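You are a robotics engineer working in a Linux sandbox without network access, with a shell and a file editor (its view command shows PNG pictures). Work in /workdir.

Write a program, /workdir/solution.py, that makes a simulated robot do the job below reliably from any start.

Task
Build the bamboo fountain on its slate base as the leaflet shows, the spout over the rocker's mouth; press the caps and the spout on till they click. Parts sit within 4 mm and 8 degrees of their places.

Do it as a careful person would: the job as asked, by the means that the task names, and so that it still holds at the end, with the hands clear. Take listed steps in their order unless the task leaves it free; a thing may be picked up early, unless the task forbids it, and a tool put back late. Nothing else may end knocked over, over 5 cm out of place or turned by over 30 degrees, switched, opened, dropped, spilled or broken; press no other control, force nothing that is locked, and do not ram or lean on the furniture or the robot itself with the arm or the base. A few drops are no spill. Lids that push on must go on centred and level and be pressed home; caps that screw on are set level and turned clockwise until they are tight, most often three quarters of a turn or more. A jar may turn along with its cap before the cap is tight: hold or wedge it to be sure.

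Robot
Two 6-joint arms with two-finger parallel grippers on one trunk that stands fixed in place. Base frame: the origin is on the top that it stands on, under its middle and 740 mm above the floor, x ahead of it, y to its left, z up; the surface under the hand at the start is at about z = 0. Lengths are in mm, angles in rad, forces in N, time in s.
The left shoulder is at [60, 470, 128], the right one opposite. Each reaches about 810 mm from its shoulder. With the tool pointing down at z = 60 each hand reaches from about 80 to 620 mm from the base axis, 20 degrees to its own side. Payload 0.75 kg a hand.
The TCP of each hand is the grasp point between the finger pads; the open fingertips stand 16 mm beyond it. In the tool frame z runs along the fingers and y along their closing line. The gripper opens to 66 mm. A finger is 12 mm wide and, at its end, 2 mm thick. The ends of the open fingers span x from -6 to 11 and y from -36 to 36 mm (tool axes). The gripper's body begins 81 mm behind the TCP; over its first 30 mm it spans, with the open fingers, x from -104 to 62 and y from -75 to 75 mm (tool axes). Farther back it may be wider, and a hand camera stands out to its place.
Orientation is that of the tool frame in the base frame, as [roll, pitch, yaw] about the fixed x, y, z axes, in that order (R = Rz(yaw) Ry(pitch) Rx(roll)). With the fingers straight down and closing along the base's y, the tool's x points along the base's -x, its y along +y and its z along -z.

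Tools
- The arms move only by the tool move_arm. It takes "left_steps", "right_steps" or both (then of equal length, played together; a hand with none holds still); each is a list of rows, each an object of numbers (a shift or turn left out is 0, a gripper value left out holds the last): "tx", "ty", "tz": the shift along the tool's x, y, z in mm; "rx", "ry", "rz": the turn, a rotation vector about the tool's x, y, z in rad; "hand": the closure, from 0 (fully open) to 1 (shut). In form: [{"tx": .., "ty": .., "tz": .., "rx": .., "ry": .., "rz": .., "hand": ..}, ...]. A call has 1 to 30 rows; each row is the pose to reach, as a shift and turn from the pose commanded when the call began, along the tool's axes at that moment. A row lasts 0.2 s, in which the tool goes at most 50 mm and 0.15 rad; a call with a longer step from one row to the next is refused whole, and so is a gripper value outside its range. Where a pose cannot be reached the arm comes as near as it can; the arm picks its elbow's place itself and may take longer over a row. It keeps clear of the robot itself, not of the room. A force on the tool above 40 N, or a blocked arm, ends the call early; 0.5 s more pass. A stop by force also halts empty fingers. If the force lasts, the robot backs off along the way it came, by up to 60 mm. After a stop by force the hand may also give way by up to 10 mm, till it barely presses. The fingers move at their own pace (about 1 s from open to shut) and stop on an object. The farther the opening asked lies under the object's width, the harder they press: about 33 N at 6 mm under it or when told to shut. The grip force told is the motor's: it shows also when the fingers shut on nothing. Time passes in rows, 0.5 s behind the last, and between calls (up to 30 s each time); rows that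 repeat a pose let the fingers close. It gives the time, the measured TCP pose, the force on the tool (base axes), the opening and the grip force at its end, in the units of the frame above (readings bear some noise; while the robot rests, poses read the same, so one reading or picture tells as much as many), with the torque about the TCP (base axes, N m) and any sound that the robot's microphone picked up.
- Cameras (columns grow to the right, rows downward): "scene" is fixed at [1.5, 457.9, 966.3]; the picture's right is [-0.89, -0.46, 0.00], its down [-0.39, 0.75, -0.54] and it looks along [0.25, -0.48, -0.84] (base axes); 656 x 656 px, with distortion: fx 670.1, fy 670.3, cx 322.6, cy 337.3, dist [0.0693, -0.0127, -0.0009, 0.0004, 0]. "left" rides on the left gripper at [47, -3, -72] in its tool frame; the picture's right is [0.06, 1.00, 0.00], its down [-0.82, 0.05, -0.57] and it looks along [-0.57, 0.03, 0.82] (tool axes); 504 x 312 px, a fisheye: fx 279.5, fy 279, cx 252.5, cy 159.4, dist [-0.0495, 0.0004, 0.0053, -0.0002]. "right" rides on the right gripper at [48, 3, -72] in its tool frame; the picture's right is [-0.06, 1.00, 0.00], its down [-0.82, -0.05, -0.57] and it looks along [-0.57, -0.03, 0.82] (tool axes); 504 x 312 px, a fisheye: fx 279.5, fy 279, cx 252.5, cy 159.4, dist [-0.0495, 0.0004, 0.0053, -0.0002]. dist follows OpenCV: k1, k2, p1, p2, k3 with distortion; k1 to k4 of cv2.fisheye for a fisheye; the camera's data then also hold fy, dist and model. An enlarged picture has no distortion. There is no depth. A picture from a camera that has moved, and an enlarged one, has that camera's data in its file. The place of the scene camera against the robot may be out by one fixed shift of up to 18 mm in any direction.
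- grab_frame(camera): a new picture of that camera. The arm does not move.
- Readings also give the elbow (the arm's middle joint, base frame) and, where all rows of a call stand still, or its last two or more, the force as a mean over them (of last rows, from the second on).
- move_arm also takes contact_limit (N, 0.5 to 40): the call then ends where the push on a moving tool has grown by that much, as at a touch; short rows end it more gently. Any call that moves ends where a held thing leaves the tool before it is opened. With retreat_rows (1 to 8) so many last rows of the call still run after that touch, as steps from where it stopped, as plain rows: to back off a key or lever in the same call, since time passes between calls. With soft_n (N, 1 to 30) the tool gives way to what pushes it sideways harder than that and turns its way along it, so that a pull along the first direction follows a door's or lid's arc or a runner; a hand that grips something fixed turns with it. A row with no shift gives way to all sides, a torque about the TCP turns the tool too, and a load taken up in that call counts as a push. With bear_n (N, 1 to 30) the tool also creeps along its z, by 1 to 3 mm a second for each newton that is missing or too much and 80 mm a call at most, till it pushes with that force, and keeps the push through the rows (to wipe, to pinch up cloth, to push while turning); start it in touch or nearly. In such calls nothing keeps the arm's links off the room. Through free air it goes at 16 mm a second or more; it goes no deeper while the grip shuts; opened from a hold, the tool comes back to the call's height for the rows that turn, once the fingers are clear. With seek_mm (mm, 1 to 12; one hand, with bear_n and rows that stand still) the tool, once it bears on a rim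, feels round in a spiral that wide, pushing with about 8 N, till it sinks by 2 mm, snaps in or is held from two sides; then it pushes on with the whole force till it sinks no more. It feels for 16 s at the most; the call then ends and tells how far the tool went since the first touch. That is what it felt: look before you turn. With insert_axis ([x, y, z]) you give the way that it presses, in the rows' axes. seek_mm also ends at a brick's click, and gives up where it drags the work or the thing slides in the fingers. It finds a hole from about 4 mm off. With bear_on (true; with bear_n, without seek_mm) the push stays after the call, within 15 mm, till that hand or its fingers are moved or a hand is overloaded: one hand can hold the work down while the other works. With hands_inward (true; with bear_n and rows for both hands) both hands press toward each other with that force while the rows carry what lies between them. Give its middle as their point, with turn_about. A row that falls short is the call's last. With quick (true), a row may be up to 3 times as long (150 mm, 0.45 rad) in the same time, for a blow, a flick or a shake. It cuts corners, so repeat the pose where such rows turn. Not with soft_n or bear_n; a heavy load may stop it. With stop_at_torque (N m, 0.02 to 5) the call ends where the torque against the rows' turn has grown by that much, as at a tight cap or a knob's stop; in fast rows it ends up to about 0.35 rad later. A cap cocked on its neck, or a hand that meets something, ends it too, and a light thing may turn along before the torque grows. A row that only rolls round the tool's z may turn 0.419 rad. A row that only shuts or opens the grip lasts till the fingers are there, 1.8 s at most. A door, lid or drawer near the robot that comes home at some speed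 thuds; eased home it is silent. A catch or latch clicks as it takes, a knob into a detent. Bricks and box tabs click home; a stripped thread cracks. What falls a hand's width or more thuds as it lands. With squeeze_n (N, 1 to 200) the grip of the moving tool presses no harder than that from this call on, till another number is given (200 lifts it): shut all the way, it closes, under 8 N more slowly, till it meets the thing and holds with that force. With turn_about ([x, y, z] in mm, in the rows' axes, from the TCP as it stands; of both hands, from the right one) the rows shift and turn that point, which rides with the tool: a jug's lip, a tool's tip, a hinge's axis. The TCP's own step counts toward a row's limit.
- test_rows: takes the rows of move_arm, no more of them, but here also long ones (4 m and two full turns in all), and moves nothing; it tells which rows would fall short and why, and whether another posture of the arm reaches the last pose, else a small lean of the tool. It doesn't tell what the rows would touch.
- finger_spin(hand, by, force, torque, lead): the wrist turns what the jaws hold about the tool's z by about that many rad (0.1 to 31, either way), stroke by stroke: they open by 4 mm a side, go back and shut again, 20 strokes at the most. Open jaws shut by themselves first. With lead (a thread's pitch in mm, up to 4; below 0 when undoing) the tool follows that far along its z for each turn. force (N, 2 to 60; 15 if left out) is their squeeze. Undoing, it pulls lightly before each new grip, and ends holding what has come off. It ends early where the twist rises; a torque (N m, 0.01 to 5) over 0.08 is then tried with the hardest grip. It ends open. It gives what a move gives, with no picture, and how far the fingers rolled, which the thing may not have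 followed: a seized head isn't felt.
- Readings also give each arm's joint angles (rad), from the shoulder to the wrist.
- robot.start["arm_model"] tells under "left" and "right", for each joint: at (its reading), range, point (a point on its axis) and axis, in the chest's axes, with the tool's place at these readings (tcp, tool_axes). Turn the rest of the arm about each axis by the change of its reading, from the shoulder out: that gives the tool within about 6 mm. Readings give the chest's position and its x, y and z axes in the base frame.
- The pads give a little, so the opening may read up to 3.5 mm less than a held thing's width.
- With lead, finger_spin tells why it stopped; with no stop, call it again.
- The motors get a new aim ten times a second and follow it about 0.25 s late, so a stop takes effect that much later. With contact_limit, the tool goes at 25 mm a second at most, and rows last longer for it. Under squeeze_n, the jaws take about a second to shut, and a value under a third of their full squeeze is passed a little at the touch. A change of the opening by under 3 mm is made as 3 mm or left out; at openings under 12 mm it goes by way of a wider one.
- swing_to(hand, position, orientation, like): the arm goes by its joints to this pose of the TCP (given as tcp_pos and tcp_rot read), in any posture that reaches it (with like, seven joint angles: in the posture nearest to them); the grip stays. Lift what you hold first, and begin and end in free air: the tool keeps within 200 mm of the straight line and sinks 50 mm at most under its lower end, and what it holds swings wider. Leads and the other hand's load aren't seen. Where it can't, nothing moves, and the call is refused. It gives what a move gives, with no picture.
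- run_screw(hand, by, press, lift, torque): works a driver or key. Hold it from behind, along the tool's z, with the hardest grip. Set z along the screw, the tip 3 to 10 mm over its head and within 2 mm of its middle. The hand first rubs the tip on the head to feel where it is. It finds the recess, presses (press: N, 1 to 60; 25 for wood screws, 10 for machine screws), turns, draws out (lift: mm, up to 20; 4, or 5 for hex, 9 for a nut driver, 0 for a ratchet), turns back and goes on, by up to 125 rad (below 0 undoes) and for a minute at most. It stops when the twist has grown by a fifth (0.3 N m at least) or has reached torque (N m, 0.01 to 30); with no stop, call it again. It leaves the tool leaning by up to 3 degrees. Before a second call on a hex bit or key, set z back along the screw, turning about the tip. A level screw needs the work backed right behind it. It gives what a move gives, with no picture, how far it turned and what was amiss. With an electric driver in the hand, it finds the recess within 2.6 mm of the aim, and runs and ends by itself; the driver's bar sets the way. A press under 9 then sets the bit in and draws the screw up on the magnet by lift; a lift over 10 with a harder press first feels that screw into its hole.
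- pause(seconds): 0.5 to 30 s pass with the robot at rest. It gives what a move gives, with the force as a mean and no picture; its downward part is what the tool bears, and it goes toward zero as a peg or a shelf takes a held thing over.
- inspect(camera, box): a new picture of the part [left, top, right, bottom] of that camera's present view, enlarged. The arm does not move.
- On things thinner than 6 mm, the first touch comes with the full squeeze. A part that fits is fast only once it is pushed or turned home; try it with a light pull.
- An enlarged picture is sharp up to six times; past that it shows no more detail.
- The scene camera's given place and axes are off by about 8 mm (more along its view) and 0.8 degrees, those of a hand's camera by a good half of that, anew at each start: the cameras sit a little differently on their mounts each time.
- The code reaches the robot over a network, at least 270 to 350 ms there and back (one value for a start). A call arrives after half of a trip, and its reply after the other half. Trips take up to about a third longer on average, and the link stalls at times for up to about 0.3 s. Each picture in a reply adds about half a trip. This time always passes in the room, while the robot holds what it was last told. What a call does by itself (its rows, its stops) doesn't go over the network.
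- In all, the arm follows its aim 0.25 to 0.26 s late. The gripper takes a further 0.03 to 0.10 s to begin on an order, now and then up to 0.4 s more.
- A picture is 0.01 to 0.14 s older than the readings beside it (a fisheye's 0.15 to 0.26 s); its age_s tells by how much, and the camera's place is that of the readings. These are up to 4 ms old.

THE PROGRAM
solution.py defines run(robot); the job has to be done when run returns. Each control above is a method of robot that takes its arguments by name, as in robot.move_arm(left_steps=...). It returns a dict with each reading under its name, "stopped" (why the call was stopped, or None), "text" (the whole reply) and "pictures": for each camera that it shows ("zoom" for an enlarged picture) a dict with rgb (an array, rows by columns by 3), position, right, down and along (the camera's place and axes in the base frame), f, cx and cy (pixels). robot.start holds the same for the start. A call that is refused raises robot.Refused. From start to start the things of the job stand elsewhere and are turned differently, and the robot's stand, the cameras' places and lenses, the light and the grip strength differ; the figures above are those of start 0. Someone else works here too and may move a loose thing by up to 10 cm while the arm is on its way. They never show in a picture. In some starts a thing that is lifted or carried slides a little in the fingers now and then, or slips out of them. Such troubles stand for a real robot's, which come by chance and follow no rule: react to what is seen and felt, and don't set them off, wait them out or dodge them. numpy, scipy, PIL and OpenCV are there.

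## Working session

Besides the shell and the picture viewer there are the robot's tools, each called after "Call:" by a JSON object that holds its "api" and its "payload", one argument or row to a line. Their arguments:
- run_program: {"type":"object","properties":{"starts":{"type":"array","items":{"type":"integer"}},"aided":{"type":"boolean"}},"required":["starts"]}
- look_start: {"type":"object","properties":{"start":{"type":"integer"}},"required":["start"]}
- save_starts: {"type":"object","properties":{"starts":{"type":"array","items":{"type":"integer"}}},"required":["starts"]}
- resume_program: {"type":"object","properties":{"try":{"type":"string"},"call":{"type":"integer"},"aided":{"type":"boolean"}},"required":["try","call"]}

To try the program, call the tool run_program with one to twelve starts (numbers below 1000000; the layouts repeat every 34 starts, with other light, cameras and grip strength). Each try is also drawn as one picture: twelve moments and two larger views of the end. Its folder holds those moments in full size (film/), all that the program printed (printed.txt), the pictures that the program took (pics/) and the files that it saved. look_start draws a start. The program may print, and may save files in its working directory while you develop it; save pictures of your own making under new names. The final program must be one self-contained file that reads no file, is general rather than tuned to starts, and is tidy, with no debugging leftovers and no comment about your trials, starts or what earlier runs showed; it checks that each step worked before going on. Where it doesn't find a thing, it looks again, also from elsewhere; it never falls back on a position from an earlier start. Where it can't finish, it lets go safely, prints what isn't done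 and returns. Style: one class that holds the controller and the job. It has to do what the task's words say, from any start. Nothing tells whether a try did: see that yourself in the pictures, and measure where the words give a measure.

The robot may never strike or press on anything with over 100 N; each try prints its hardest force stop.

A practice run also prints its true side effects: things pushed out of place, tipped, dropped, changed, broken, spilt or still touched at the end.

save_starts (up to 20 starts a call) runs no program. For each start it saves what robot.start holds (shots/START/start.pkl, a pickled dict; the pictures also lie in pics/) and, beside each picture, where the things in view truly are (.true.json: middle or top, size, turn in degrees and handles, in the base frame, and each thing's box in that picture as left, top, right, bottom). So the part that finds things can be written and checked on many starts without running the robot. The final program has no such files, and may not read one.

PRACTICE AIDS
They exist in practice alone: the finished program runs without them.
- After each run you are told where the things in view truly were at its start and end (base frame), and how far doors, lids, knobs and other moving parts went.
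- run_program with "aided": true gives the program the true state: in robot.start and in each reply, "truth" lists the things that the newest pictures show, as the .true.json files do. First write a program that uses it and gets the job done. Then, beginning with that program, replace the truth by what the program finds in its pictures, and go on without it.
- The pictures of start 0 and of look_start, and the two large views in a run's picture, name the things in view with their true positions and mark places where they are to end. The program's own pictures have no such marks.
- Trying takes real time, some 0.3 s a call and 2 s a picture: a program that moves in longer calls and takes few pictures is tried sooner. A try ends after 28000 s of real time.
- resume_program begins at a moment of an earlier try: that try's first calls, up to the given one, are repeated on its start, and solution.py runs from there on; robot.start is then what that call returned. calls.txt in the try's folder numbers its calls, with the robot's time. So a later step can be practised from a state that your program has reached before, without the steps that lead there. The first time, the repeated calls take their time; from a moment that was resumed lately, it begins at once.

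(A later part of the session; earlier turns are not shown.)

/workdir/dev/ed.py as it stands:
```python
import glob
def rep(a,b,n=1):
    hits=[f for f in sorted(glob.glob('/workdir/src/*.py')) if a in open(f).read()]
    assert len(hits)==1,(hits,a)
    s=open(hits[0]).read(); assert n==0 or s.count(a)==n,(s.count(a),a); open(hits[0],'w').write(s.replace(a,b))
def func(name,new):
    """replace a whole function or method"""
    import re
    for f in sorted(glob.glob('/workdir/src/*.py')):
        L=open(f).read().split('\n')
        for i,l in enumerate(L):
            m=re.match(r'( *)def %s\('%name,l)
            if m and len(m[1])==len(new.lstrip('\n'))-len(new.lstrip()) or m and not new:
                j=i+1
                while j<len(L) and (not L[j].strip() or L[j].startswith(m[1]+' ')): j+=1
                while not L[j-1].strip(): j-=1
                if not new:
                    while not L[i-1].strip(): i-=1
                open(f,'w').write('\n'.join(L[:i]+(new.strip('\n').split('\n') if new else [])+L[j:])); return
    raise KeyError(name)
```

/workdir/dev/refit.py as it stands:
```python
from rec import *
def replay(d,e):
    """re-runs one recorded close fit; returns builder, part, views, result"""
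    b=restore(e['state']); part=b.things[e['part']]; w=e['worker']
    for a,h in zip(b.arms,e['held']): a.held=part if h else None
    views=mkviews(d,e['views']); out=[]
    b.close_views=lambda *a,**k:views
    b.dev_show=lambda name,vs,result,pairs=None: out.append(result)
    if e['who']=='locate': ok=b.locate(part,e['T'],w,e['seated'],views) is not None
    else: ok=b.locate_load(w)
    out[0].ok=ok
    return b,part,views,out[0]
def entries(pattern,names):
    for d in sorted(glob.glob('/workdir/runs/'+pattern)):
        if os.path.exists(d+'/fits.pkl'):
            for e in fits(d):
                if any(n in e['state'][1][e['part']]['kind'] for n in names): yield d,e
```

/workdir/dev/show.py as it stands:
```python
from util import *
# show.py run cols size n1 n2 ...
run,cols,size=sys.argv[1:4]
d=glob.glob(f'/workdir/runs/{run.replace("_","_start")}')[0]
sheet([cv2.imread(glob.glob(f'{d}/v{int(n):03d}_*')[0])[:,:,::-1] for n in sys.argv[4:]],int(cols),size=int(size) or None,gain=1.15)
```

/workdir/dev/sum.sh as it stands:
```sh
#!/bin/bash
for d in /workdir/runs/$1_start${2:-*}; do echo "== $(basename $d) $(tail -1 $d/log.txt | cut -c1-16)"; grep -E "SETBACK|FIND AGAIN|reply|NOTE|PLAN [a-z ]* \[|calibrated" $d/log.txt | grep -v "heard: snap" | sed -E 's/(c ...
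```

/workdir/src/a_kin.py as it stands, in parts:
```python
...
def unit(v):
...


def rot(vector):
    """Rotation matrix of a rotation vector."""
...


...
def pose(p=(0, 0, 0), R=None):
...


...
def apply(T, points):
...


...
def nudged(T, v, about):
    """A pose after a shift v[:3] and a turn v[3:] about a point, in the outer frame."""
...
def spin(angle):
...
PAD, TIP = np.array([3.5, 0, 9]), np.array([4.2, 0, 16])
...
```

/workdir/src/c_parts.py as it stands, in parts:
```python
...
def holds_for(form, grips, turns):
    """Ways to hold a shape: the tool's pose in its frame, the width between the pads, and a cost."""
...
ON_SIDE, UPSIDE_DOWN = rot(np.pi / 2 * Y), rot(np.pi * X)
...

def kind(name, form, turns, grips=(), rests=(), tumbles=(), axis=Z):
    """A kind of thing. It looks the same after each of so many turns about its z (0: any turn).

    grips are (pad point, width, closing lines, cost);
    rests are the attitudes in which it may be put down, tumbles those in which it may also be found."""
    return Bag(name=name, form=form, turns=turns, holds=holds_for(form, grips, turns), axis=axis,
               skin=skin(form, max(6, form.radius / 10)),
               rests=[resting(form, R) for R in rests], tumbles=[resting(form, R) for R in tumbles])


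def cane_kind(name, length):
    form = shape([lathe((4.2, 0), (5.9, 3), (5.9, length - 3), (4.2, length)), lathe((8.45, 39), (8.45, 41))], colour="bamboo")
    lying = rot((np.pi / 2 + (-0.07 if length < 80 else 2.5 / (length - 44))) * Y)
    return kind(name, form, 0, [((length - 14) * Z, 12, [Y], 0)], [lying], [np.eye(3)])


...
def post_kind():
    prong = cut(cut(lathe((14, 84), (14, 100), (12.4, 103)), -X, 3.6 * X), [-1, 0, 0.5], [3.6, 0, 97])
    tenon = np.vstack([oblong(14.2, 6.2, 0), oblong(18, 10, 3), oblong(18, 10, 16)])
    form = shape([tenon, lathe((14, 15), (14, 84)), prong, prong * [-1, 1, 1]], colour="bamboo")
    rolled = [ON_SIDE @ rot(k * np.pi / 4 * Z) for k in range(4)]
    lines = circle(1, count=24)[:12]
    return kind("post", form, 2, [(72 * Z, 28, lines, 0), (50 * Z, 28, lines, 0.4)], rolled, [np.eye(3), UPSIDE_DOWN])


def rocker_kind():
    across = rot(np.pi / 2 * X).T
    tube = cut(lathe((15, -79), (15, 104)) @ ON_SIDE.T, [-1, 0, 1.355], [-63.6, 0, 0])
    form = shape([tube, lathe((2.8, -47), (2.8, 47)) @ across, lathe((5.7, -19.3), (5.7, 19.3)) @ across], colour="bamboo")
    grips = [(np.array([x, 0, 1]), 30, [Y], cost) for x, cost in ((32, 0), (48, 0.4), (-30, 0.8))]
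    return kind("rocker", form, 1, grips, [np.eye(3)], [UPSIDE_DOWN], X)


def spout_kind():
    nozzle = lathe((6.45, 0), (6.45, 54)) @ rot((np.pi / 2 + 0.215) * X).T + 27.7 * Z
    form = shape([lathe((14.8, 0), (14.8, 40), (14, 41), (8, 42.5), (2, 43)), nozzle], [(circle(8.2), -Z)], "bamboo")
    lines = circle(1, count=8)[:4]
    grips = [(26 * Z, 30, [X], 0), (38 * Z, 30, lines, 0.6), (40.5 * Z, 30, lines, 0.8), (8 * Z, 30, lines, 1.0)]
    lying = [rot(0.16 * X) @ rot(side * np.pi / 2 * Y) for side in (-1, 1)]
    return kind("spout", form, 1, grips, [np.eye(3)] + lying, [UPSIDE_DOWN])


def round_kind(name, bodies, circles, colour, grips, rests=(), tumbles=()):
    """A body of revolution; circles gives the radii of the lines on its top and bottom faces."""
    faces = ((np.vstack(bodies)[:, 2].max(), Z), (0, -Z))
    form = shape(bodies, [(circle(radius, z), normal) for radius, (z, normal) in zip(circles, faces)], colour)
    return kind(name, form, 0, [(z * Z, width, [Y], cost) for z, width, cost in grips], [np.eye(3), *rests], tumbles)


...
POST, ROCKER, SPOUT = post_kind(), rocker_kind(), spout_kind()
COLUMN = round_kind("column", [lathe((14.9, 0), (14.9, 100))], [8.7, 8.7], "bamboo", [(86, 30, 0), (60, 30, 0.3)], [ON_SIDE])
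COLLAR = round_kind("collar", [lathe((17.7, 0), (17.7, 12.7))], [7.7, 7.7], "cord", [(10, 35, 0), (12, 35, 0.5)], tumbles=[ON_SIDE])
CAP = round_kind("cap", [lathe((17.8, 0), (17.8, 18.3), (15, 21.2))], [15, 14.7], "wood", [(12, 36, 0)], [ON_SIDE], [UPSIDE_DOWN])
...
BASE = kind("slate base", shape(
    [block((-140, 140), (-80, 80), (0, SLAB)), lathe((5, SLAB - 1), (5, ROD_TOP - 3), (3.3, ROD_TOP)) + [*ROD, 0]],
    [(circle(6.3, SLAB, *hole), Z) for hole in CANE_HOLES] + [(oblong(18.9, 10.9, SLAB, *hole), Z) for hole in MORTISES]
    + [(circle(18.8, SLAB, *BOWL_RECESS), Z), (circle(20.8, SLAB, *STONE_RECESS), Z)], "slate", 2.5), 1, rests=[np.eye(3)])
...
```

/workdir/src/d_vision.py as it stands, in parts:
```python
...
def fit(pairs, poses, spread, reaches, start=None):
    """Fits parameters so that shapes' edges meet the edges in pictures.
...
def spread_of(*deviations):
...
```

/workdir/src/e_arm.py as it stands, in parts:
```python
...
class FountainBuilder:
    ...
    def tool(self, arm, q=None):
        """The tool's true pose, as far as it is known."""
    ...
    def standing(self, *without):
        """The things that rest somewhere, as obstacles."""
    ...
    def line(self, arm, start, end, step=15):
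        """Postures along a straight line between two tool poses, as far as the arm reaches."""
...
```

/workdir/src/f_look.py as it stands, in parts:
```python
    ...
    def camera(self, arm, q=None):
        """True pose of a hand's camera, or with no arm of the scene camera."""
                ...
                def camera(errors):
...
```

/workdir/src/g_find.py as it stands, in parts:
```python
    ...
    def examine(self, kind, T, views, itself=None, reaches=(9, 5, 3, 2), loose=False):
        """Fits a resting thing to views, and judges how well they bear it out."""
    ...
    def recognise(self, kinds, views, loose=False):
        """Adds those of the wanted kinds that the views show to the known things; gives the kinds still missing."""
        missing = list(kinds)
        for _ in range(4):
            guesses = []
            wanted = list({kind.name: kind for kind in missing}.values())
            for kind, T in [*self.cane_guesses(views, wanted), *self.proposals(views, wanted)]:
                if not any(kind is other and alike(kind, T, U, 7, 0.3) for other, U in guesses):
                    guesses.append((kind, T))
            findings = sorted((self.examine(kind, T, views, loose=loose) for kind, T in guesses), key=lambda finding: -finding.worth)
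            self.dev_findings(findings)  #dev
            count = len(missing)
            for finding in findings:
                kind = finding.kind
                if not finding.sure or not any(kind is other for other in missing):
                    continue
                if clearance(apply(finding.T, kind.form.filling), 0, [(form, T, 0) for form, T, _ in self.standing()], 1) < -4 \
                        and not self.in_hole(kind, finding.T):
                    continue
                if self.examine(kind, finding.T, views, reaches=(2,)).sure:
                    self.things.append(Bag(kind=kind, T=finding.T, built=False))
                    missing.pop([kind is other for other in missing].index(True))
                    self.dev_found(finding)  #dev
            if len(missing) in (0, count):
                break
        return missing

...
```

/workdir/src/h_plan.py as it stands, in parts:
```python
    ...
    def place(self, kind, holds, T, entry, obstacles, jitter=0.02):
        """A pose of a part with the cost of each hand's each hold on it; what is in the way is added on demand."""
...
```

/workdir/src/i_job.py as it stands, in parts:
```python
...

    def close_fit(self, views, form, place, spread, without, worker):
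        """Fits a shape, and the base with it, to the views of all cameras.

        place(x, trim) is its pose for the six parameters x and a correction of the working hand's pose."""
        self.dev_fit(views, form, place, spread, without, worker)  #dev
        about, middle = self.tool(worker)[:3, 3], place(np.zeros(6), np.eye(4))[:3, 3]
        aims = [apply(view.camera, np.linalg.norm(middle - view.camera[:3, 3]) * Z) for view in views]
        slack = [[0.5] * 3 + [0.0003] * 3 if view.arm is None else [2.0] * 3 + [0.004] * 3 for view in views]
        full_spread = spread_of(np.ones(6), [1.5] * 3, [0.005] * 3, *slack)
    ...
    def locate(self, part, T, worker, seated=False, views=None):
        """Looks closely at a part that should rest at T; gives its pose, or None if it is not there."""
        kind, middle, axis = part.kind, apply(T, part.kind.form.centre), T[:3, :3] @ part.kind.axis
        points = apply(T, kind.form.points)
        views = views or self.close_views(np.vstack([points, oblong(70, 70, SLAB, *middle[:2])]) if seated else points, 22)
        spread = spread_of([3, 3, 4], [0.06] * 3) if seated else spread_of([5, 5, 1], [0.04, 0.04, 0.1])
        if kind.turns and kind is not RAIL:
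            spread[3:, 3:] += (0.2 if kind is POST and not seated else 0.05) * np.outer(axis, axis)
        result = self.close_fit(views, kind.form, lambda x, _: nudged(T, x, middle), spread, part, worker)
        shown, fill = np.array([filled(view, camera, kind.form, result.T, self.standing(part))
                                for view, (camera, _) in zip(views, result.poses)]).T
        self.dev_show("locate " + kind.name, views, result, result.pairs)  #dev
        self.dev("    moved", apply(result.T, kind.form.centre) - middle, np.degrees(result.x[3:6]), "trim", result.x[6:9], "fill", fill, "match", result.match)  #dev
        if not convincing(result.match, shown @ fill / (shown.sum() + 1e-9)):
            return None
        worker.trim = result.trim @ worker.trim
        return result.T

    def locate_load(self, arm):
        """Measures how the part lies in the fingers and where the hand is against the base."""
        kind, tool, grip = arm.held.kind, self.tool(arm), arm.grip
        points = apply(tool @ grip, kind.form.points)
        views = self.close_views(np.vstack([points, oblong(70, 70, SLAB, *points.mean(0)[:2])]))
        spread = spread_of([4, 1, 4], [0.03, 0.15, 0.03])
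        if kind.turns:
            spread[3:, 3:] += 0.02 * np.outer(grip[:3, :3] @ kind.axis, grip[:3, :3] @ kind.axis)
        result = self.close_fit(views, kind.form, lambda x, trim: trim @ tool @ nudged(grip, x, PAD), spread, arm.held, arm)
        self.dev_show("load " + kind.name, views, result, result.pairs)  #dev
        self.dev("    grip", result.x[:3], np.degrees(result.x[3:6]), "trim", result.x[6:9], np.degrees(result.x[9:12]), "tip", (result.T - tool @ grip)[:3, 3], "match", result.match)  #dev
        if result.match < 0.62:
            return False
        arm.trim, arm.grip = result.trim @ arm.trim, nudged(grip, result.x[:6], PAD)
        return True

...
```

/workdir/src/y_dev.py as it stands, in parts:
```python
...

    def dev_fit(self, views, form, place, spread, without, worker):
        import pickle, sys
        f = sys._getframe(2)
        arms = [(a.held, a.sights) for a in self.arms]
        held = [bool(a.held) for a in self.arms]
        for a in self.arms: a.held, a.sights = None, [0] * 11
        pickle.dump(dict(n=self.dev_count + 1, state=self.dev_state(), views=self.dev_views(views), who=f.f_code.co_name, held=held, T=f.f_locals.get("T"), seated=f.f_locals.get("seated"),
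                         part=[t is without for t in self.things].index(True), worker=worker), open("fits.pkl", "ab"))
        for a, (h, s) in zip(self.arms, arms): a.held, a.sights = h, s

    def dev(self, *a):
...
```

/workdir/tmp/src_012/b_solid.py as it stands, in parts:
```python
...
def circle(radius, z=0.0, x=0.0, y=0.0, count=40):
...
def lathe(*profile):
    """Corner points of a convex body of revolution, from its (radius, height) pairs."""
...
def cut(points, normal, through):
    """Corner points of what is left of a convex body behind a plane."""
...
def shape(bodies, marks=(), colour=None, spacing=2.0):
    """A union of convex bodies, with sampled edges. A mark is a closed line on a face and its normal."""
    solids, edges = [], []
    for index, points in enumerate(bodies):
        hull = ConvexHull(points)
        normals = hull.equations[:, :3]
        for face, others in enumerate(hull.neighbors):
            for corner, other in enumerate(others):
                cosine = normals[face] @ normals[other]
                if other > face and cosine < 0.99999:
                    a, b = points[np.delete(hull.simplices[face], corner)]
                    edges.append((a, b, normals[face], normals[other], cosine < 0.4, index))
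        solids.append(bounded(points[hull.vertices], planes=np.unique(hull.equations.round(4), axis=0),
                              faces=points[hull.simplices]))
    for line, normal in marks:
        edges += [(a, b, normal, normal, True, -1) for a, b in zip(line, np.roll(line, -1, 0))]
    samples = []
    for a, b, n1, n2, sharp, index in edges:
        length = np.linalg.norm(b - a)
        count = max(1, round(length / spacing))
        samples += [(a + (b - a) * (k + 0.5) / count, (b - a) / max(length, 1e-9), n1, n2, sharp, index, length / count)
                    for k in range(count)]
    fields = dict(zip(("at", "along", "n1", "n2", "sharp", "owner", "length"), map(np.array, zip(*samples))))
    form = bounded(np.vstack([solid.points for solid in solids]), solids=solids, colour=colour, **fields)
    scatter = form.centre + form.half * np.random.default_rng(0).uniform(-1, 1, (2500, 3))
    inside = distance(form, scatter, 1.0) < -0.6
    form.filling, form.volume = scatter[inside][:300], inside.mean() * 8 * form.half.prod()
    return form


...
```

```bash
cd /workdir && cp -r src tmp/src_014 && cd dev && cat > e1.py <<'EOF'
from ed import *
rep('''A mark is a closed line on a face and its normal."""''','''A mark is a closed line on the surface and its normals."""''')
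rep('''    for line, normal in marks:
        edges += [(a, b, normal, normal, True, -1) for a, b in zip(line, np.roll(line, -1, 0))]''',
'''    for line, normals in marks:
        edges += [(a, b, n, n, True, -1) for a, b, n in zip(line, np.roll(line, -1, 0), np.broadcast_to(normals, line.shape))]''')
rep('''def kind(name, form, turns, grips=(), rests=(), tumbles=(), axis=Z):''','''def nodes(radius, heights, R=np.eye(3), width=3.6):
    """Marks for the dark rings round a bamboo tube."""
    return [(circle(radius, z + side * width / 2) @ R.T, circle(1) @ R.T) for z in heights for side in (-1, 1)]


def flipped(point, axis=Y):
    return nudged(np.eye(4), [0, 0, 0, *np.pi * axis], point)


def kind(name, form, turns, grips=(), rests=(), tumbles=(), axis=Z, twins=()):''')
rep('''    rests are the attitudes in which it may be put down, tumbles those in which it may also be found."""
    return Bag(name=name, form=form, turns=turns, holds=holds_for(form, grips, turns), axis=axis,''',
'''    rests are the attitudes in which it may be put down, tumbles those in which it may also be found;
    twins are the changes of pose after which it looks nearly the same."""
    return Bag(name=name, form=form, turns=turns, holds=holds_for(form, grips, turns), axis=axis, twins=twins,''')
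rep('''lathe((8.45, 39), (8.45, 41))], colour="bamboo")''','''lathe((8.45, 39), (8.45, 41))],
                 nodes(8.5, [40], width=2), "bamboo")''')
rep('''[lying], [np.eye(3)])''','''[lying], [np.eye(3)], twins=[flipped(length / 2 * Z)])''')
rep('''prong * [-1, 1, 1]], colour="bamboo")''','''prong * [-1, 1, 1]], nodes(14.1, [44.8]), "bamboo")''')
rep('''    return kind("post", form, 2, [(72 * Z, 28, lines, 0), (50 * Z, 28, lines, 0.4)], rolled, [np.eye(3), UPSIDE_DOWN])''',
'''    twins = [end @ spin(k * np.pi / 4) for end in (flipped(59 * Z), np.eye(4)) for k in range(1, 5)][:-1]
    return kind("post", form, 2, [(72 * Z, 28, lines, 0), (50 * Z, 28, lines, 0.4)], rolled, [np.eye(3), UPSIDE_DOWN], twins=twins)''')
rep('''lathe((5.7, -19.3), (5.7, 19.3)) @ across], colour="bamboo")''','''lathe((5.7, -19.3), (5.7, 19.3)) @ across],
                 nodes(15.1, [-18, 85], ON_SIDE), "bamboo")''')
rep('''[np.eye(3)], [UPSIDE_DOWN], X)''','''[np.eye(3)], [UPSIDE_DOWN], X, [flipped(16 * X, axis) for axis in (X, Y, Z)])''')
rep('''[np.eye(3)] + lying, [UPSIDE_DOWN])''','''[np.eye(3)] + lying, [UPSIDE_DOWN], twins=[flipped(21.5 * Z)])''')
func('round_kind','''
def round_kind(name, bodies, circles, colour, grips, rests=(), tumbles=(), marks=()):
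    """A body of revolution; circles gives the radii of the lines on its top and bottom faces."""
    faces = ((np.vstack(bodies)[:, 2].max(), Z), (0, -Z))
    form = shape(bodies, [*marks, *((circle(radius, z), normal) for radius, (z, normal) in zip(circles, faces))], colour)
    twins = [flipped(form.centre) for R in tumbles if R is UPSIDE_DOWN]
    return kind(name, form, 0, [(z * Z, width, [Y], cost) for z, width, cost in grips], [np.eye(3), *rests], tumbles, twins=twins)
''')
rep('''[(86, 30, 0), (60, 30, 0.3)], [ON_SIDE])''','''[(86, 30, 0), (60, 30, 0.3)],
                    [ON_SIDE], marks=nodes(15, [20, 80]))''')
EOF
python e1.py && cat > t2.py <<'EOF'
from refit import *
np.set_printoptions(precision=2,suppress=True,linewidth=200)
import collections
S=collections.defaultdict(list)
for d,e in entries(sys.argv[1],sys.argv[2:]):
    if e['who']!='locate': continue
    b,part,views,r=replay(d,e)
    T0=r.T
    f=[b.examine(part.kind,T0@t,views,part) for t in [np.eye(4),*part.kind.twins]]
    print(d[-8:],e['n'],part.kind.name,'seated' if e['seated'] else '      ','%.2f'%r.match,np.array([k.match for k in f]),flush=True)
EOF
export OMP_NUM_THREADS=1; time python t2.py '014_start7' '' ; python t2.py '014_start16' post
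```

```text
4_start7 27 post seated 0.66 [0.65 0.87 0.99 0.99 0.86 0.64 0.62 0.66]
4_start7 30 post        0.63 [0.63 0.8  0.94 0.94 0.81 0.61 0.61 0.66]
4_start7 31 short cane        0.91 [0.71 0.65]
4_start7 35 short cane seated 0.93 [0.94 0.58]
4_start7 36 medium cane        0.89 [0.91 0.75]
4_start7 40 medium cane seated 0.95 [0.95 0.86]
4_start7 41 long cane        0.95 [0.96 0.72]
4_start7 46 long cane seated 0.96 [0.95 0.69]
4_start7 47 longest cane        0.95 [0.95 0.76]
4_start7 51 longest cane seated 0.94 [0.94 0.73]
4_start7 52 rail        0.93 [0.93]
4_start7 55 rail        0.97 [0.97]
4_start7 56 rail        0.97 [1.]
4_start7 60 rail seated 0.96 [0.96]
4_start7 61 column        0.98 [0.98]
4_start7 65 column seated 0.96 [0.97]
4_start7 66 collar        0.92 [0.93]
4_start7 70 collar seated 0.94 [0.96]
4_start7 71 stone        0.89 [0.74 0.63]
4_start7 75 stone seated 0.91 [0.92 0.67]
4_start7 76 bowl        0.95 [0.96 0.57]
4_start7 81 bowl seated 0.98 [0.98 0.61]
4_start7 82 post        0.95 [0.95 0.56 0.55 0.54 0.54 0.85 0.83 0.94]
4_start7 86 post seated 0.96 [0.97 0.63 0.61 0.63 0.64 0.9  0.85 0.89]
4_start7 87 post        0.59 [0.45 0.92 0.92 0.77 0.78 0.47 0.46 0.47]
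4_start7 91 post seated 0.67 [0.66 0.84 0.98 0.88 0.82 0.64 0.62 0.64]
4_start7 92 rocker        0.92 [0.89 0.86 0.41 0.45]
4_start7 98 rocker        0.84 [0.85 0.8  0.45 0.34]
4_start7 99 rocker        0.87 [0.86 0.79 0.5  0.46]
4_start7 105 rocker        0.91 [0.93 0.88 0.36 0.39]
4_start7 106 rocker        0.88 [0.9  0.85 0.42 0.42]
4_start7 112 rocker        0.88 [0.89 0.86 0.42 0.38]
4_start7 113 rocker        0.92 [0.87 0.84 0.43 0.47]
4_start7 119 rocker        0.88 [0.88 0.76 0.52 0.53]
4_start7 120 rocker        0.90 [0.89 0.86 0.44 0.41]
4_start7 127 rocker        0.90 [0.89 0.84 0.48 0.48]
4_start7 128 rocker        0.90 [0.89 0.8  0.46 0.45]
_start16 88 post        0.96 [0.97 0.7  0.7  0.72 0.7  0.86 0.85 0.89]
_start16 91 post        0.91 [0.91 0.59 0.6  0.59 0.6  0.85 0.82 0.85]
_start16 92 post        0.62 [0.62 0.77 0.88 0.87 0.84 0.64 0.58 0.61]
_start16 93 post        0.59 [0.59 0.77 0.88 0.87 0.79 0.6  0.54 0.59]
_start16 98 post        0.63 [0.62 0.83 0.92 0.91 0.83 0.61 0.58 0.6 ]
_start16 99 post        0.61 [0.55 0.82 0.95 0.95 0.81 0.58 0.56 0.55]
_start16 100 post        0.59 [0.54 0.84 0.96 0.96 0.83 0.55 0.55 0.52]
_start16 104 post        0.61 [0.57 0.79 0.95 0.82 0.82 0.57 0.53 0.57]
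_start16 105 post        0.66 [0.6  0.85 0.95 0.86 0.84 0.6  0.53 0.59]
_start16 115 post seated 0.66 [0.62 0.88 0.98 0.9  0.91 0.66 0.61 0.62]
_start16 116 post seated 0.67 [0.66 0.91 0.94 0.84 0.81 0.63 0.62 0.66]
_start16 117 post seated 0.71 [0.62 0.97 0.97 0.86 0.88 0.63 0.64 0.61]
_start16 122 post seated 0.72 [0.64 0.93 0.93 0.83 0.83 0.69 0.66 0.61]
_start16 123 post        0.89 [0.89 0.56 0.63 0.62 0.57 0.79 0.81 0.81]
_start16 127 post seated 0.97 [0.97 0.61 0.62 0.62 0.61 0.91 0.88 0.92]
real	0m26.184s
user	0m26.023s
sys	0m0.140s
```

```bash
cd /workdir/dev && python show.py 014_7 1 1800 92 93 106
```

```text
(no output)
```

View /workdir/tmp/a.png

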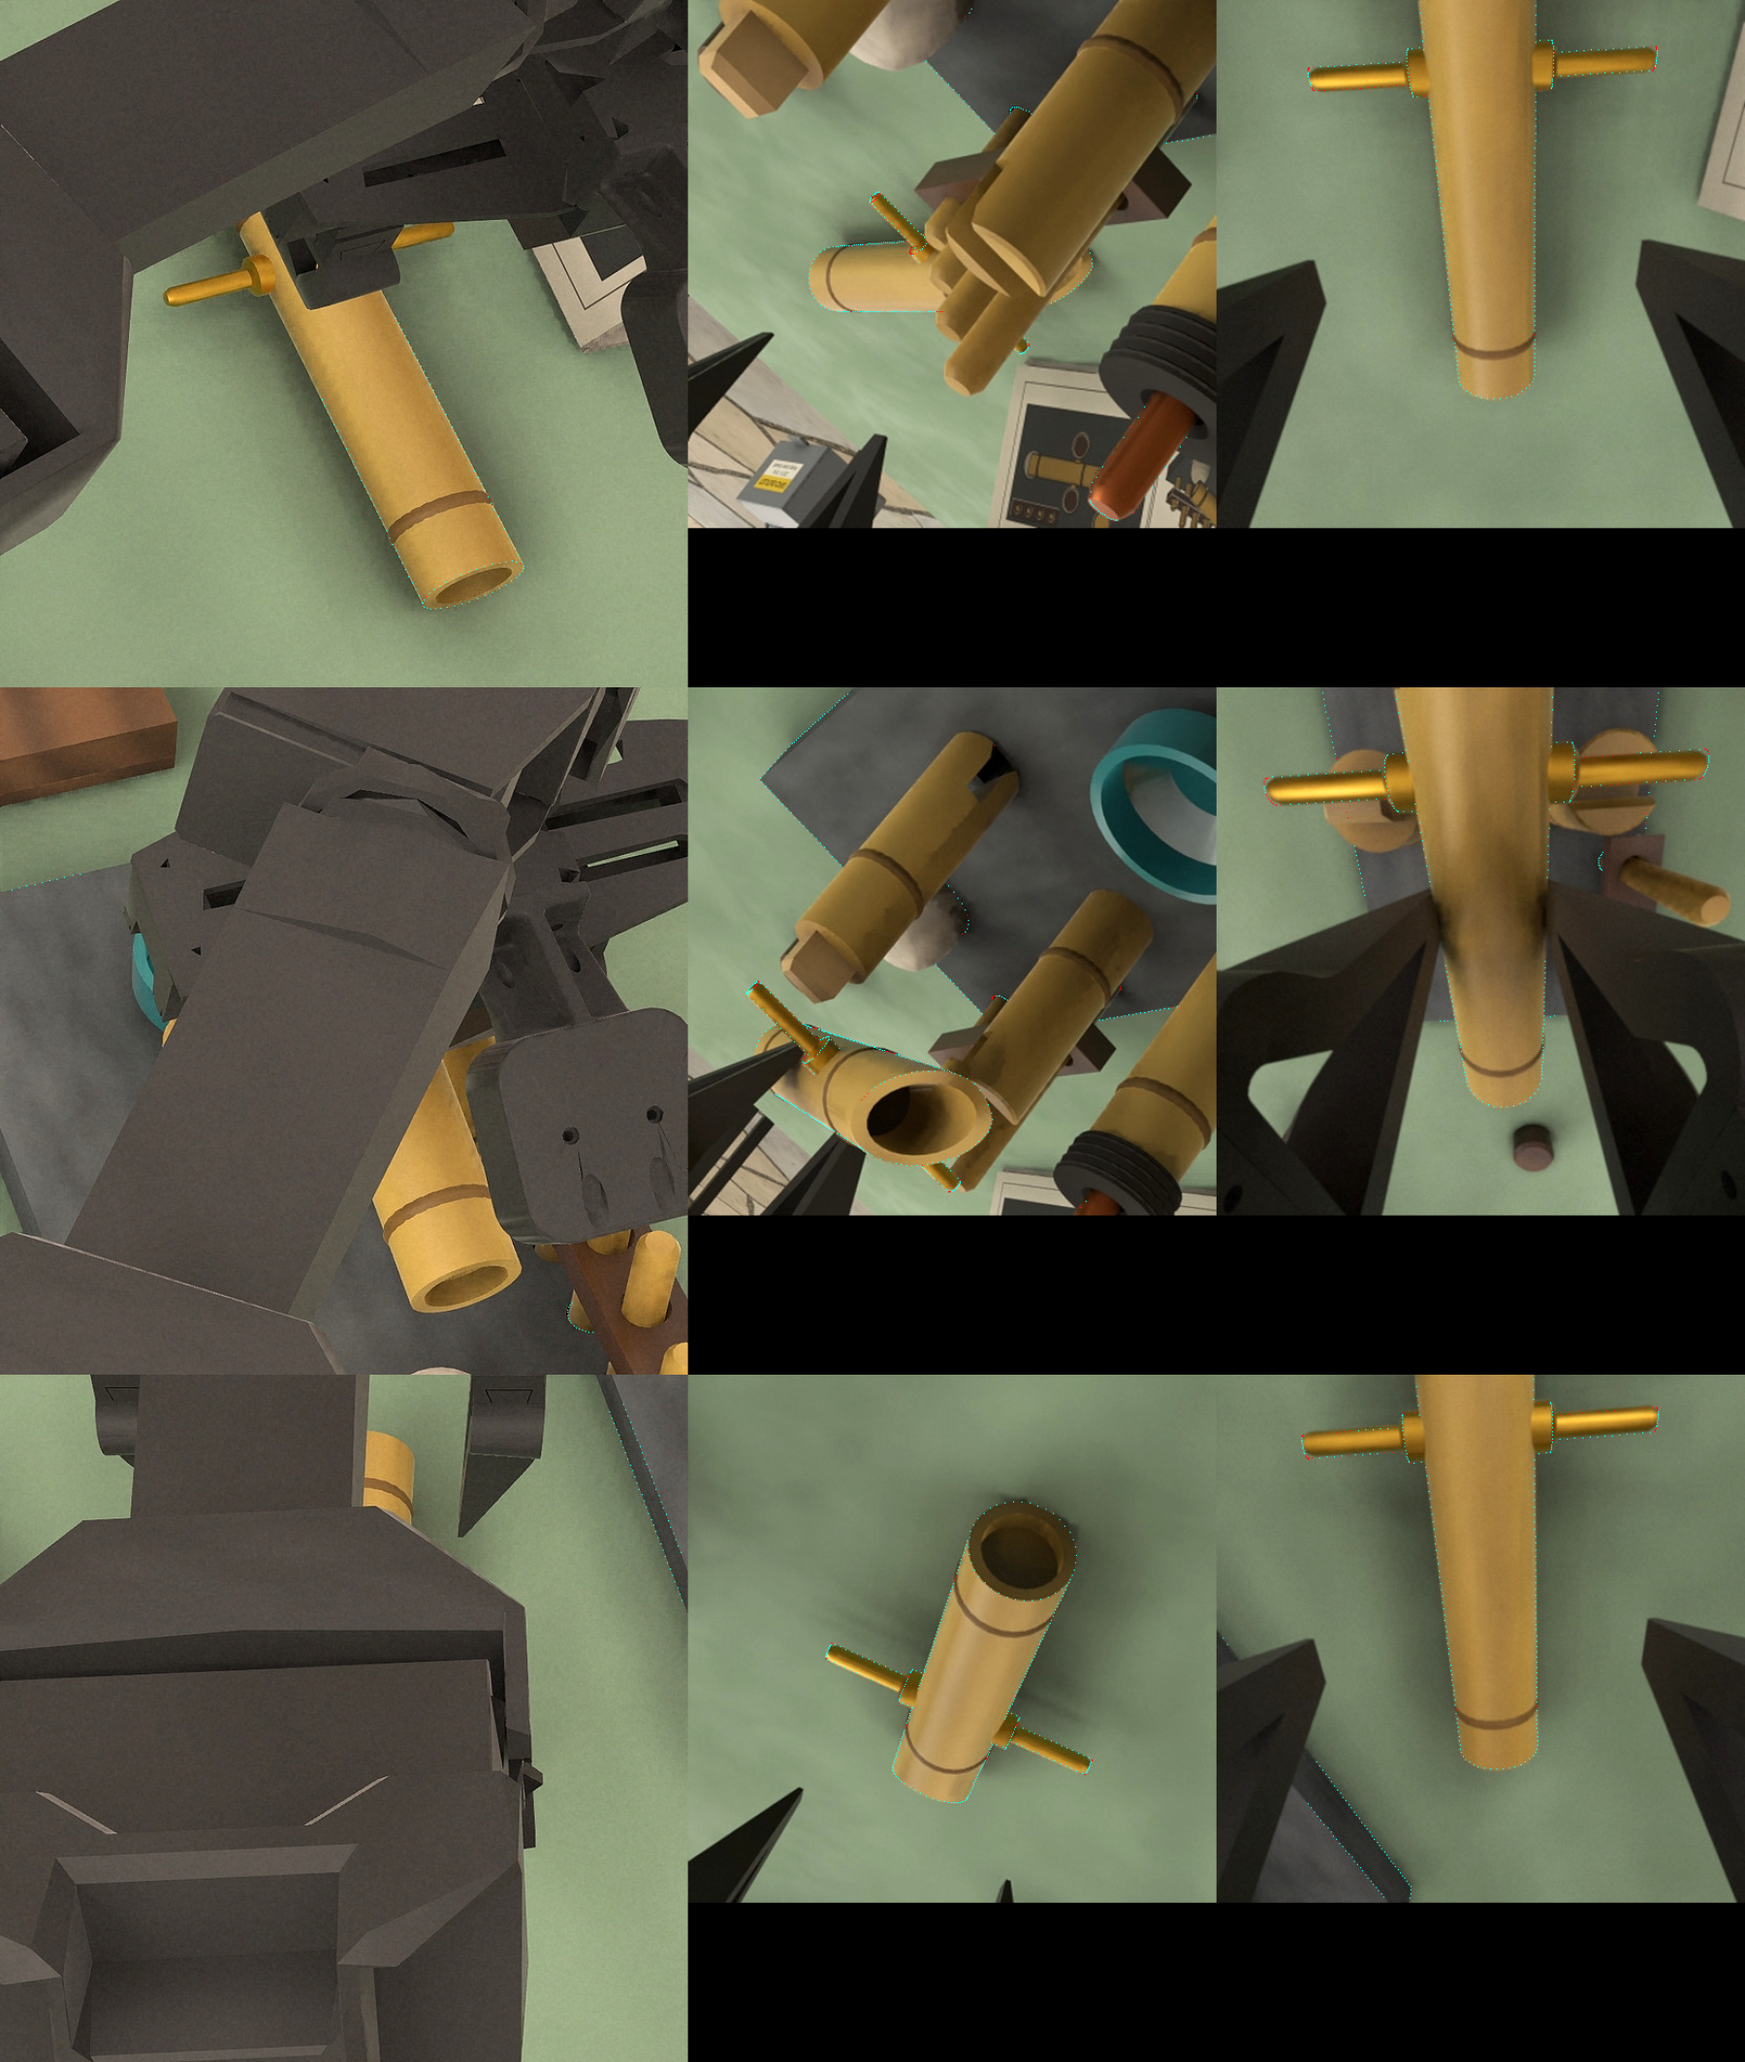

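```bash
cd /workdir/dev && cat > e2.py <<'EOF'
from ed import *
func('rocker_kind','''
def rocker_kind():
    across, slant = rot(np.pi / 2 * X).T, np.array([-1, 0, 1.355])
    tube = cut(lathe((15, -79), (15, 104)) @ ON_SIDE.T, slant, -63.6 * X)
    axle, hub = lathe((1.8, -47), (2.8, -45), (2.8, 45), (1.8, 47)) @ across, lathe((5.7, -19.3), (5.7, 19.3)) @ across
    bore = circle(11) @ ON_SIDE.T
    ends = [(bore + 104 * X, X), (bore + np.outer(bore @ slant - 63.6, X), unit(slant))]
    form = shape([tube, axle, hub], ends + nodes(15.1, [-18, 85], ON_SIDE), "bamboo")
    grips = [(np.array([x, 0, 1]), 30, [Y], cost) for x, cost in ((32, 0), (48, 0.4), (-30, 0.8))]
    return kind("rocker", form, 1, grips, [np.eye(3)], [UPSIDE_DOWN], X, [flipped(16 * X, axis) for axis in (X, Y, Z)])
''')
func('close_fit','''
    def close_fit(self, views, part, place, spread, worker):
        """Fits a part, and the base with it, to the views of all cameras.

        place(x, trim) is its pose for the six parameters x and a correction of the working hand's pose."""
        self.dev_fit(views, part, worker)  #dev
        form, about, middle = part.kind.form, self.tool(worker)[:3, 3], place(np.zeros(6), np.eye(4))[:3, 3]
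        aims = [apply(view.camera, np.linalg.norm(middle - view.camera[:3, 3]) * Z) for view in views]
        slack = [[0.5] * 3 + [0.0003] * 3 if view.arm is None else [2.0] * 3 + [0.004] * 3 for view in views]
        full_spread = spread_of(np.ones(6), [1.5] * 3, [0.005] * 3, *slack)
        full_spread[:6, :6] = spread

        def trim(x):
            return nudged(np.eye(4), x[6:12], about)

        def poses(x, twin):
            cameras = [trim(x) @ view.camera if view.arm is worker else nudged(view.camera, v, aim)
                       for view, aim, v in zip(views, aims, x[12:].reshape(-1, 6))]
            T = place(x[:6], trim(x)) @ twin
            return [(camera, T) for camera in cameras] + [(camera, self.base.T) for camera in cameras]

        def run(start, reaches, twin=np.eye(4)):
            screens = self.standing(part, self.base) + [(form, poses(start, twin)[0][1], reaches[0] / 2 + 1)]
            pairs = [(view, form, self.standing(part)) for view in views] + [(view, BASE.form, screens) for view in views]
            result = fit(pairs, lambda x: poses(x, twin), full_spread, reaches, start)
            lines = result.lines[:len(views)]
            result.pairs = pairs  #dev
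            result.T, result.trim, result.twin = result.poses[0][1], trim(result.x), twin
            result.match = sum(line.match * line.seen for line in lines) / (sum(line.seen for line in lines) + 5)
            result.merit = result.match - 0.008 * result.strain
            return result

        best = run(np.zeros(len(full_spread)), (4, 3, 2))
        for attempt in range(14):
            if best.match > 0.93 - 0.012 * attempt:
                break
            start = np.zeros(len(full_spread))
            start[:6] = self.random.multivariate_normal(np.zeros(6), spread) * np.minimum(attempt, np.repeat([1.5, 1 + attempt / 5], 3))
            best = max(best, run(start, (10, 6, 3.5, 2)), key=lambda result: result.merit)
        rivals = [run(best.x, (10, 6, 3.5, 2), twin) for twin in part.kind.twins if best.match < 0.93]
        self.dev_rivals = [best.merit] + [r.merit for r in rivals]  #dev
        best = max([best, *(rival for rival in rivals if rival.merit > max(best.merit + 0.05, 0.78))], key=lambda result: result.merit)
        if not np.allclose(best.twin, np.eye(4)): self.dev("NOTE twin", part.kind.name, np.array(self.dev_rivals))  #dev
        return run(best.x, (2, 1.5), best.twin)
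''')
rep('self.close_fit(views, kind.form, lambda x, _: nudged(T, x, middle), spread, part, worker)','self.close_fit(views, part, lambda x, _: nudged(T, x, middle), spread, worker)')
rep('self.close_fit(views, kind.form, lambda x, trim: trim @ tool @ nudged(grip, x, PAD), spread, arm.held, arm)','self.close_fit(views, arm.held, lambda x, trim: trim @ tool @ nudged(grip, x, PAD), spread, arm)')
rep('nudged(grip, result.x[:6], PAD)\n','nudged(grip, result.x[:6], PAD) @ result.twin\n')
rep('def dev_fit(self, views, form, place, spread, without, worker):','def dev_fit(self, views, without, worker):')
rep('''                    self.things.append(Bag(kind=kind, T=finding.T, built=False))
''','''                    rivals = [self.examine(kind, finding.T @ twin, views, loose=loose) for twin in kind.twins]
                    self.dev("  rivals", finding.match, np.array([r.match for r in rivals]))  #dev
                    finding = max([finding, *(rival for rival in rivals if rival.match > finding.match + 0.03)], key=lambda found: found.worth)
                    self.things.append(Bag(kind=kind, T=finding.T, built=False))
''')
EOF
python e2.py && cat > t3.py <<'EOF'
from refit import *
np.set_printoptions(precision=2,suppress=True,linewidth=200)
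import collections
S=collections.defaultdict(list)
for d,e in entries(sys.argv[1],sys.argv[2:]):
    b,part,views,r=replay(d,e)
    m=np.array(b.dev_rivals)
    S[part.kind.name,e['who']].append(r.match)
    if len(m)>1 and m[1:].max()>m[0]-0.01 or r.match<0.8 or not r.ok: print(d[-8:],e['n'],e['who'],part.kind.name,'seated' if e['seated'] else '      ','%.2f'%r.match,m,'TWIN'*(not np.allclose(r.twin,np.eye(4))),r.ok,flush=True)
for k,v in sorted(S.items()): print(k,len(v),np.percentile(v,[0,10,50,90]))
EOF
export OMP_NUM_THREADS=1; time python t3.py '014_start*' '' > ../tmp/t3.txt; grep -v -E "^(4_start7|_start16).*post.*TWIN" ../tmp/t3.txt; grep -c TWIN ../tmp/t3.txt
```

```text
Still running in the background as job /tmp/bash_jobs.1000/12f3947e548f (pid 5699).
```

```bash
cd /workdir && for s in 4 5 6 8 9 12 19; do dev/sum.sh 014 $s 200; done; grep -h "MB" runs/014_start*/log.txt | cut -c1-80; for s in 4 5 6 8 9 12 19; do echo $s $(grep -c "heard: snap" runs/014_start$s/log.txt) ; grep -E "RESULT (cap|spout)" runs/014_start$s/log.txt; done
```

```text
== 014_start4 [1592.3 c 153] E
[ 101.7 c   7] calibrated left [2, 0, 3, 2, 4, 2, 3, 2, 3, 2, 2]
[ 209.1 c  11] calibrated right [2, 20, 3, 2, 2, 3, 46, 3, 4, 4, 4]
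[ 316.4 c  41] PLAN post left [617. 463.  14.] cost 1.67
[ 820.5 c  74] PLAN cap right [ 469. -442.    0.] cost 0.01
[ 860.7 c  79] PLAN rocker right [ 334. -418.   15.] cost 0.03
[ 956.7 c  97] FIND AGAIN ['bowl'] [ 336.41  -242.811   33.994]
[1187.4 c 110] FIND AGAIN ['rocker'] [ 332.701 -418.642   13.543]
[1422.9 c 129] PLAN spout left [473. 524.   0.] cost 4.62
== 014_start5 [1565.2 c 140] E
[ 113.8 c   7] calibrated left [1, 2, 5, 1, 3, 2, 5, 7, 2, 2, 2]
[ 223.2 c  12] calibrated right [4, 4, 1, 1, 6, 6, 118, 1, 5, 7, 5]
[ 599.9 c  63] PLAN rail left [155. 203.   0.] cost 4.45
[ 968.6 c  86] PLAN post left [ 64. 240.  14.] cost 4.76
[1278.9 c 106] FIND AGAIN ['cap'] [ 386.345 -419.361   17.536]
[1372.5 c 116] PLAN spout left [ 67. 173.  15.] cost 7.14
== 014_start6 [1513.3 c 132] E
[ 120.7 c   7] calibrated left [3, 1, 5, 18, 3, 2, 1, 2, 3, 6, 15]
[ 225.4 c  11] calibrated right [4, 3, 8, 1, 9, 6, 3, 3, 2, 2, 8]
[ 575.7 c  56] PLAN rail left [151.  36.   0.] cost 2.57
[ 904.1 c  78] PLAN post left [521. 510.  14.] cost 4.17
[ 979.0 c  84] FIND AGAIN ['post'] [392.633 395.816  14.361]
[1324.3 c 109] PLAN spout left [ 96. 286.  15.] cost 6.71
== 014_start8 [1346.7 c 131] E
[ 104.2 c   7] calibrated left [2, 1, 2, 4, 0, 1, 1, 2, 1, 19, 2]
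[ 203.9 c  11] calibrated right [5, 12, 14, 3, 2, 4, 93, 2, 6, 3, 6]
[ 658.2 c  67] PLAN collar right [  90. -134.    0.] cost 2.66
[1180.8 c 105] PLAN spout left [480. 602.   0.] cost 4.9
== 014_start9 [1565.2 c 137] E
[  98.4 c   7] calibrated left [1, 2, 4, 1, 2, 2, 2, 1, 1, 7, 3]
[ 208.3 c  11] calibrated right [2, 6, 3, 2, 4, 6, 6, 3, 3, 1, 5]
[ 879.6 c  78] PLAN stone left [112. 120.  20.] cost 4.8
[ 896.7 c  80] FIND AGAIN ['stone'] [203.681 -82.894  33.294]
[1353.1 c 113] PLAN spout left [427. 513.   0.] cost 4.6
[1384.1 c 115]    reply: left stopped in row 7 (left hand): the held thing left the tool; the commanded pose is now the measured one ['stopped in row 7 (left hand): the held thing left the tool; the c
[1384.1 c 115] SETBACK the left arm stopped: stopped in row 7 (left hand): the held thing left the tool; the commanded pose is now the measured one
[1393.0 c 115] FIND AGAIN ['spout'] [497.445 420.295  85.495]
[1411.0 c 119] PLAN spout left [180. 210.   0.] cost 5.35
== 014_start12 [1433.9 c 124] E
[ 105.4 c   7] calibrated left [9, 4, 7, 3, 8, 5, 4, 2, 3, 1, 2]
[ 201.9 c  11] calibrated right [3, 114, 250, 3, 39, 8, 9, 3, 6, 3, 8]
[ 536.7 c  58] PLAN rail left [  99. -225.    0.] cost 5.43
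[ 619.2 c  61] SETBACK the fingers missed the rail
[ 626.9 c  64] NOTE moved rail
[ 626.9 c  64] FIND AGAIN ['rail'] [  99.805 -225.06     0.198]
[1279.0 c 103] PLAN spout left [108. 185.   0.] cost 4.72
== 014_start19 [1459.6 c 134] E
[ 103.7 c   7] calibrated left [0, 1, 2, 2, 1, 1, 4, 3, 1, 7, 2]
[ 197.9 c  11] calibrated right [3, 5, 3, 4, 67, 4, 5, 7, 3, 1, 4]
[ 569.5 c  65] PLAN rail left [498. 598.   0.] cost 6.88
[ 593.4 c  66]    reply: left None ["left hand out of reach, approached as far as the arm can: row 5 (row 5: the arm would meet the robot's body; short by 8.0 mm and 0.0 rad)"] [-0.321  0.066  2.512 -
[ 594.4 c  66]    reply: left None ["left hand out of reach, approached as far as the arm can: row 1 (row 1: the arm would meet the robot's body; short by 10.0 mm and 0.017 rad)"] [-0.321  0.066  2.51
[ 595.5 c  66]    reply: left None ["left hand out of reach, approached as far as the arm can: row 1 (row 1: the arm would meet the robot's body; short by 10.0 mm and 0.017 rad)"] [-0.321  0.066  2.51
[ 596.7 c  66]    reply: left None ["left hand out of reach, approached as far as the arm can: row 1 (row 1: the arm would meet the robot's body; short by 11.0 mm and 0.017 rad)"] [-0.321  0.066  2.51
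[ 597.8 c  66]    reply: left None ["left hand out of reach, approached as far as the arm can: row 1 (row 1: the arm would meet the robot's body; short by 10.0 mm and 0.017 rad)"] [-0.321  0.066  2.51
[ 598.9 c  66]    reply: left None ["left hand out of reach, approached as far as the arm can: row 1 (row 1: the arm would meet the robot's body; short by 10.0 mm and 0.017 rad)"] [-0.321  0.066  2.51
[ 600.0 c  66]    reply: left None ["left hand out of reach, approached as far as the arm can: row 1 (row 1: the arm would meet the robot's body; short by 10.0 mm and 0.017 rad)"] [-0.321  0.066  2.51
[ 601.1 c  66]    reply: left None ["left hand out of reach, approached as far as the arm can: row 1 (row 1: the arm would meet the robot's body; short by 10.0 mm and 0.017 rad)"] [-0.321  0.066  2.51
[1284.8 c 107] PLAN spout left [259. 562.   0.] cost 4.51
[1434.8 c 134] NOTE amiss post
[ 307.3 c  17] search 25 16 views; MB 201
[ 645.0 c  65] search 53 2 views; MB 239
[ 306.0 c  17] search 25 20 views; MB 224
[1581.6 c 236] search 130 2 views; MB 293
[ 320.9 c  16] search 25 18 views; MB 215
[ 316.4 c  17] search 25 19 views; MB 219
[ 979.8 c  98] search 86 3 views; MB 260
[1217.1 c 111] search 105 3 views; MB 260
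[ 370.8 c  19] search 25 19 views; MB 219
[1296.6 c 108] search 104 3 views; MB 275
[ 326.5 c  16] search 25 17 views; MB 211
[ 999.4 c  85] search 82 3 views; MB 272
[ 306.9 c  18] search 25 17 views; MB 205
[ 440.5 c  48] search 26 34 views; MB 323
[ 315.4 c  17] search 25 18 views; MB 216
[ 315.0 c  17] search 25 20 views; MB 223
[ 437.1 c  52] search 26 37 views; MB 356
[ 923.4 c  81] search 72 3 views; MB 375
[1411.0 c 116] search 114 3 views; MB 375
4 3
[ 860.7 c  76] RESULT cap [457.733 120.898  -0.981] [1.286 0.006] False
[1315.6 c 119] RESULT cap [  4.387  36.866 103.437] [1.8   0.004] False
[1352.3 c 121] RESULT cap [  5.308  36.441 101.888] [0.567 0.002] True
[1400.9 c 125] RESULT cap [  5.039 -35.628 103.009] [1.076 0.   ] False
[1422.9 c 126] RESULT cap [  5.299 -35.679 101.739] [0.531 0.002] True
[1474.2 c 133] RESULT spout [-506.015  115.4      1.679] [3.541 0.037] False
[1522.5 c 138] RESULT spout [-64.669  55.09  137.575] [2.953 0.035] False
[1552.3 c 141] RESULT spout [-67.06   56.107 135.87 ] [1.333 0.022] True
5 3
[1237.3 c 102] RESULT cap [  5.035  36.031 103.147] [1.148 0.002] False
[1267.6 c 104] RESULT cap [  5.112  36.036 103.211] [1.217 0.001] True
[1344.3 c 111] RESULT cap [  4.249 -35.565 103.266] [1.547 0.002] False
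[1372.5 c 113] RESULT cap [  4.629 -35.578 101.924] [0.567 0.003] True
[1423.0 c 120] RESULT spout [-102.708 -294.784   16.568] [1.32  0.026] False
[1493.7 c 123] RESULT spout [-68.145  54.825 136.378] [2.071 0.045] False
[1523.6 c 126] RESULT spout [-65.151  55.333 137.553] [2.815 0.019] True
6 3
[1221.5 c 100] RESULT cap [  4.315  35.666 102.915] [1.259 0.014] False
[1252.2 c 102] RESULT cap [  4.121  36.031 102.484] [1.047 0.006] True
[1298.3 c 104] RESULT cap [  4.486 -35.668 102.981] [1.166 0.002] False
[1324.3 c 106] RESULT cap [  5.214 -35.664 102.115] [0.472 0.008] True
[1376.3 c 110] RESULT spout [-315.716 -260.843   16.825] [1.786 0.03 ] False
[1440.7 c 115] RESULT spout [-66.075  55.329 137.797] [2.869 0.028] False
[1472.2 c 118] RESULT spout [-66.881  55.945 136.765] [1.82  0.036] True
8 3
[1090.6 c  95] RESULT cap [  4.642  36.678 103.11 ] [1.353 0.001] False
[1113.2 c  96] RESULT cap [  4.992  36.421 101.925] [0.422 0.001] True
[1156.4 c 100] RESULT cap [  5.545 -35.446 103.108] [1.351 0.001] False
[1180.8 c 102] RESULT cap [  5.431 -35.581 101.941] [0.589 0.001] True
[1235.2 c 108] RESULT spout [-472.759  137.914    0.89 ] [2.566 0.058] False
[1284.3 c 111] RESULT spout [-65.494  55.452 138.156] [3.205 0.016] False
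[1310.9 c 113] RESULT spout [-65.658  55.206 138.048] [3.106 0.022] True
9 3
[1280.6 c 106] RESULT cap [  4.619  36.013 103.082] [1.144 0.001] False
[1305.6 c 108] RESULT cap [  4.894  36.137 101.901] [0.22  0.003] True
[1353.1 c 110] RESULT cap [  4.601 -35.724 103.086] [1.194 0.001] True
[1468.1 c 123] RESULT spout [-218.476 -177.017    1.699] [2.841 0.023] False
[1518.5 c 126] RESULT spout [-65.162  53.777 137.401] [3.087 0.028] False
[1539.5 c 127] RESULT spout [-65.707  55.298 135.826] [0.995 0.036] True
12 3
[1178.3 c  93] RESULT cap [  5.801  36.597 101.901] [0.989 0.001] False
[1199.0 c  95] RESULT cap [  4.356  36.277 101.805] [0.751 0.003] True
[1248.5 c  98] RESULT cap [  4.823 -35.459 103.053] [1.206 0.002] False
[1279.0 c 100] RESULT cap [  4.653 -35.261 101.717] [0.845 0.002] True
[1334.3 c 107] RESULT spout [-104.613 -233.794    2.263] [3.393 0.035] False
[1384.6 c 112] RESULT spout [-64.839  55.836 137.178] [2.806 0.03 ] False
[1403.8 c 113] RESULT spout [-63.748  55.619 136.296] [3.114 0.034] True
19 3
[1159.5 c  97] RESULT cap [  5.345  35.992 103.172] [1.224 0.001] False
[1183.2 c  99] RESULT cap [  5.467  36.06  102.016] [0.479 0.001] True
[1244.3 c 102] RESULT cap [  4.847 -35.728 103.319] [1.347 0.004] False
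[1284.8 c 103] RESULT cap [  4.386 -35.426 101.499] [0.999 0.002] True
[1335.1 c 112] RESULT spout [-501.095  -64.144    1.176] [1.862 0.009] False
[1387.0 c 117] RESULT spout [-65.04   55.253 138.441] [3.636 0.016] False
[1393.8 c 119] RESULT spout [-66.487  55.526 137.886] [3.019 0.047] False
[1422.2 c 122] RESULT spout [-65.648  55.191 137.581] [2.731 0.029] True
```

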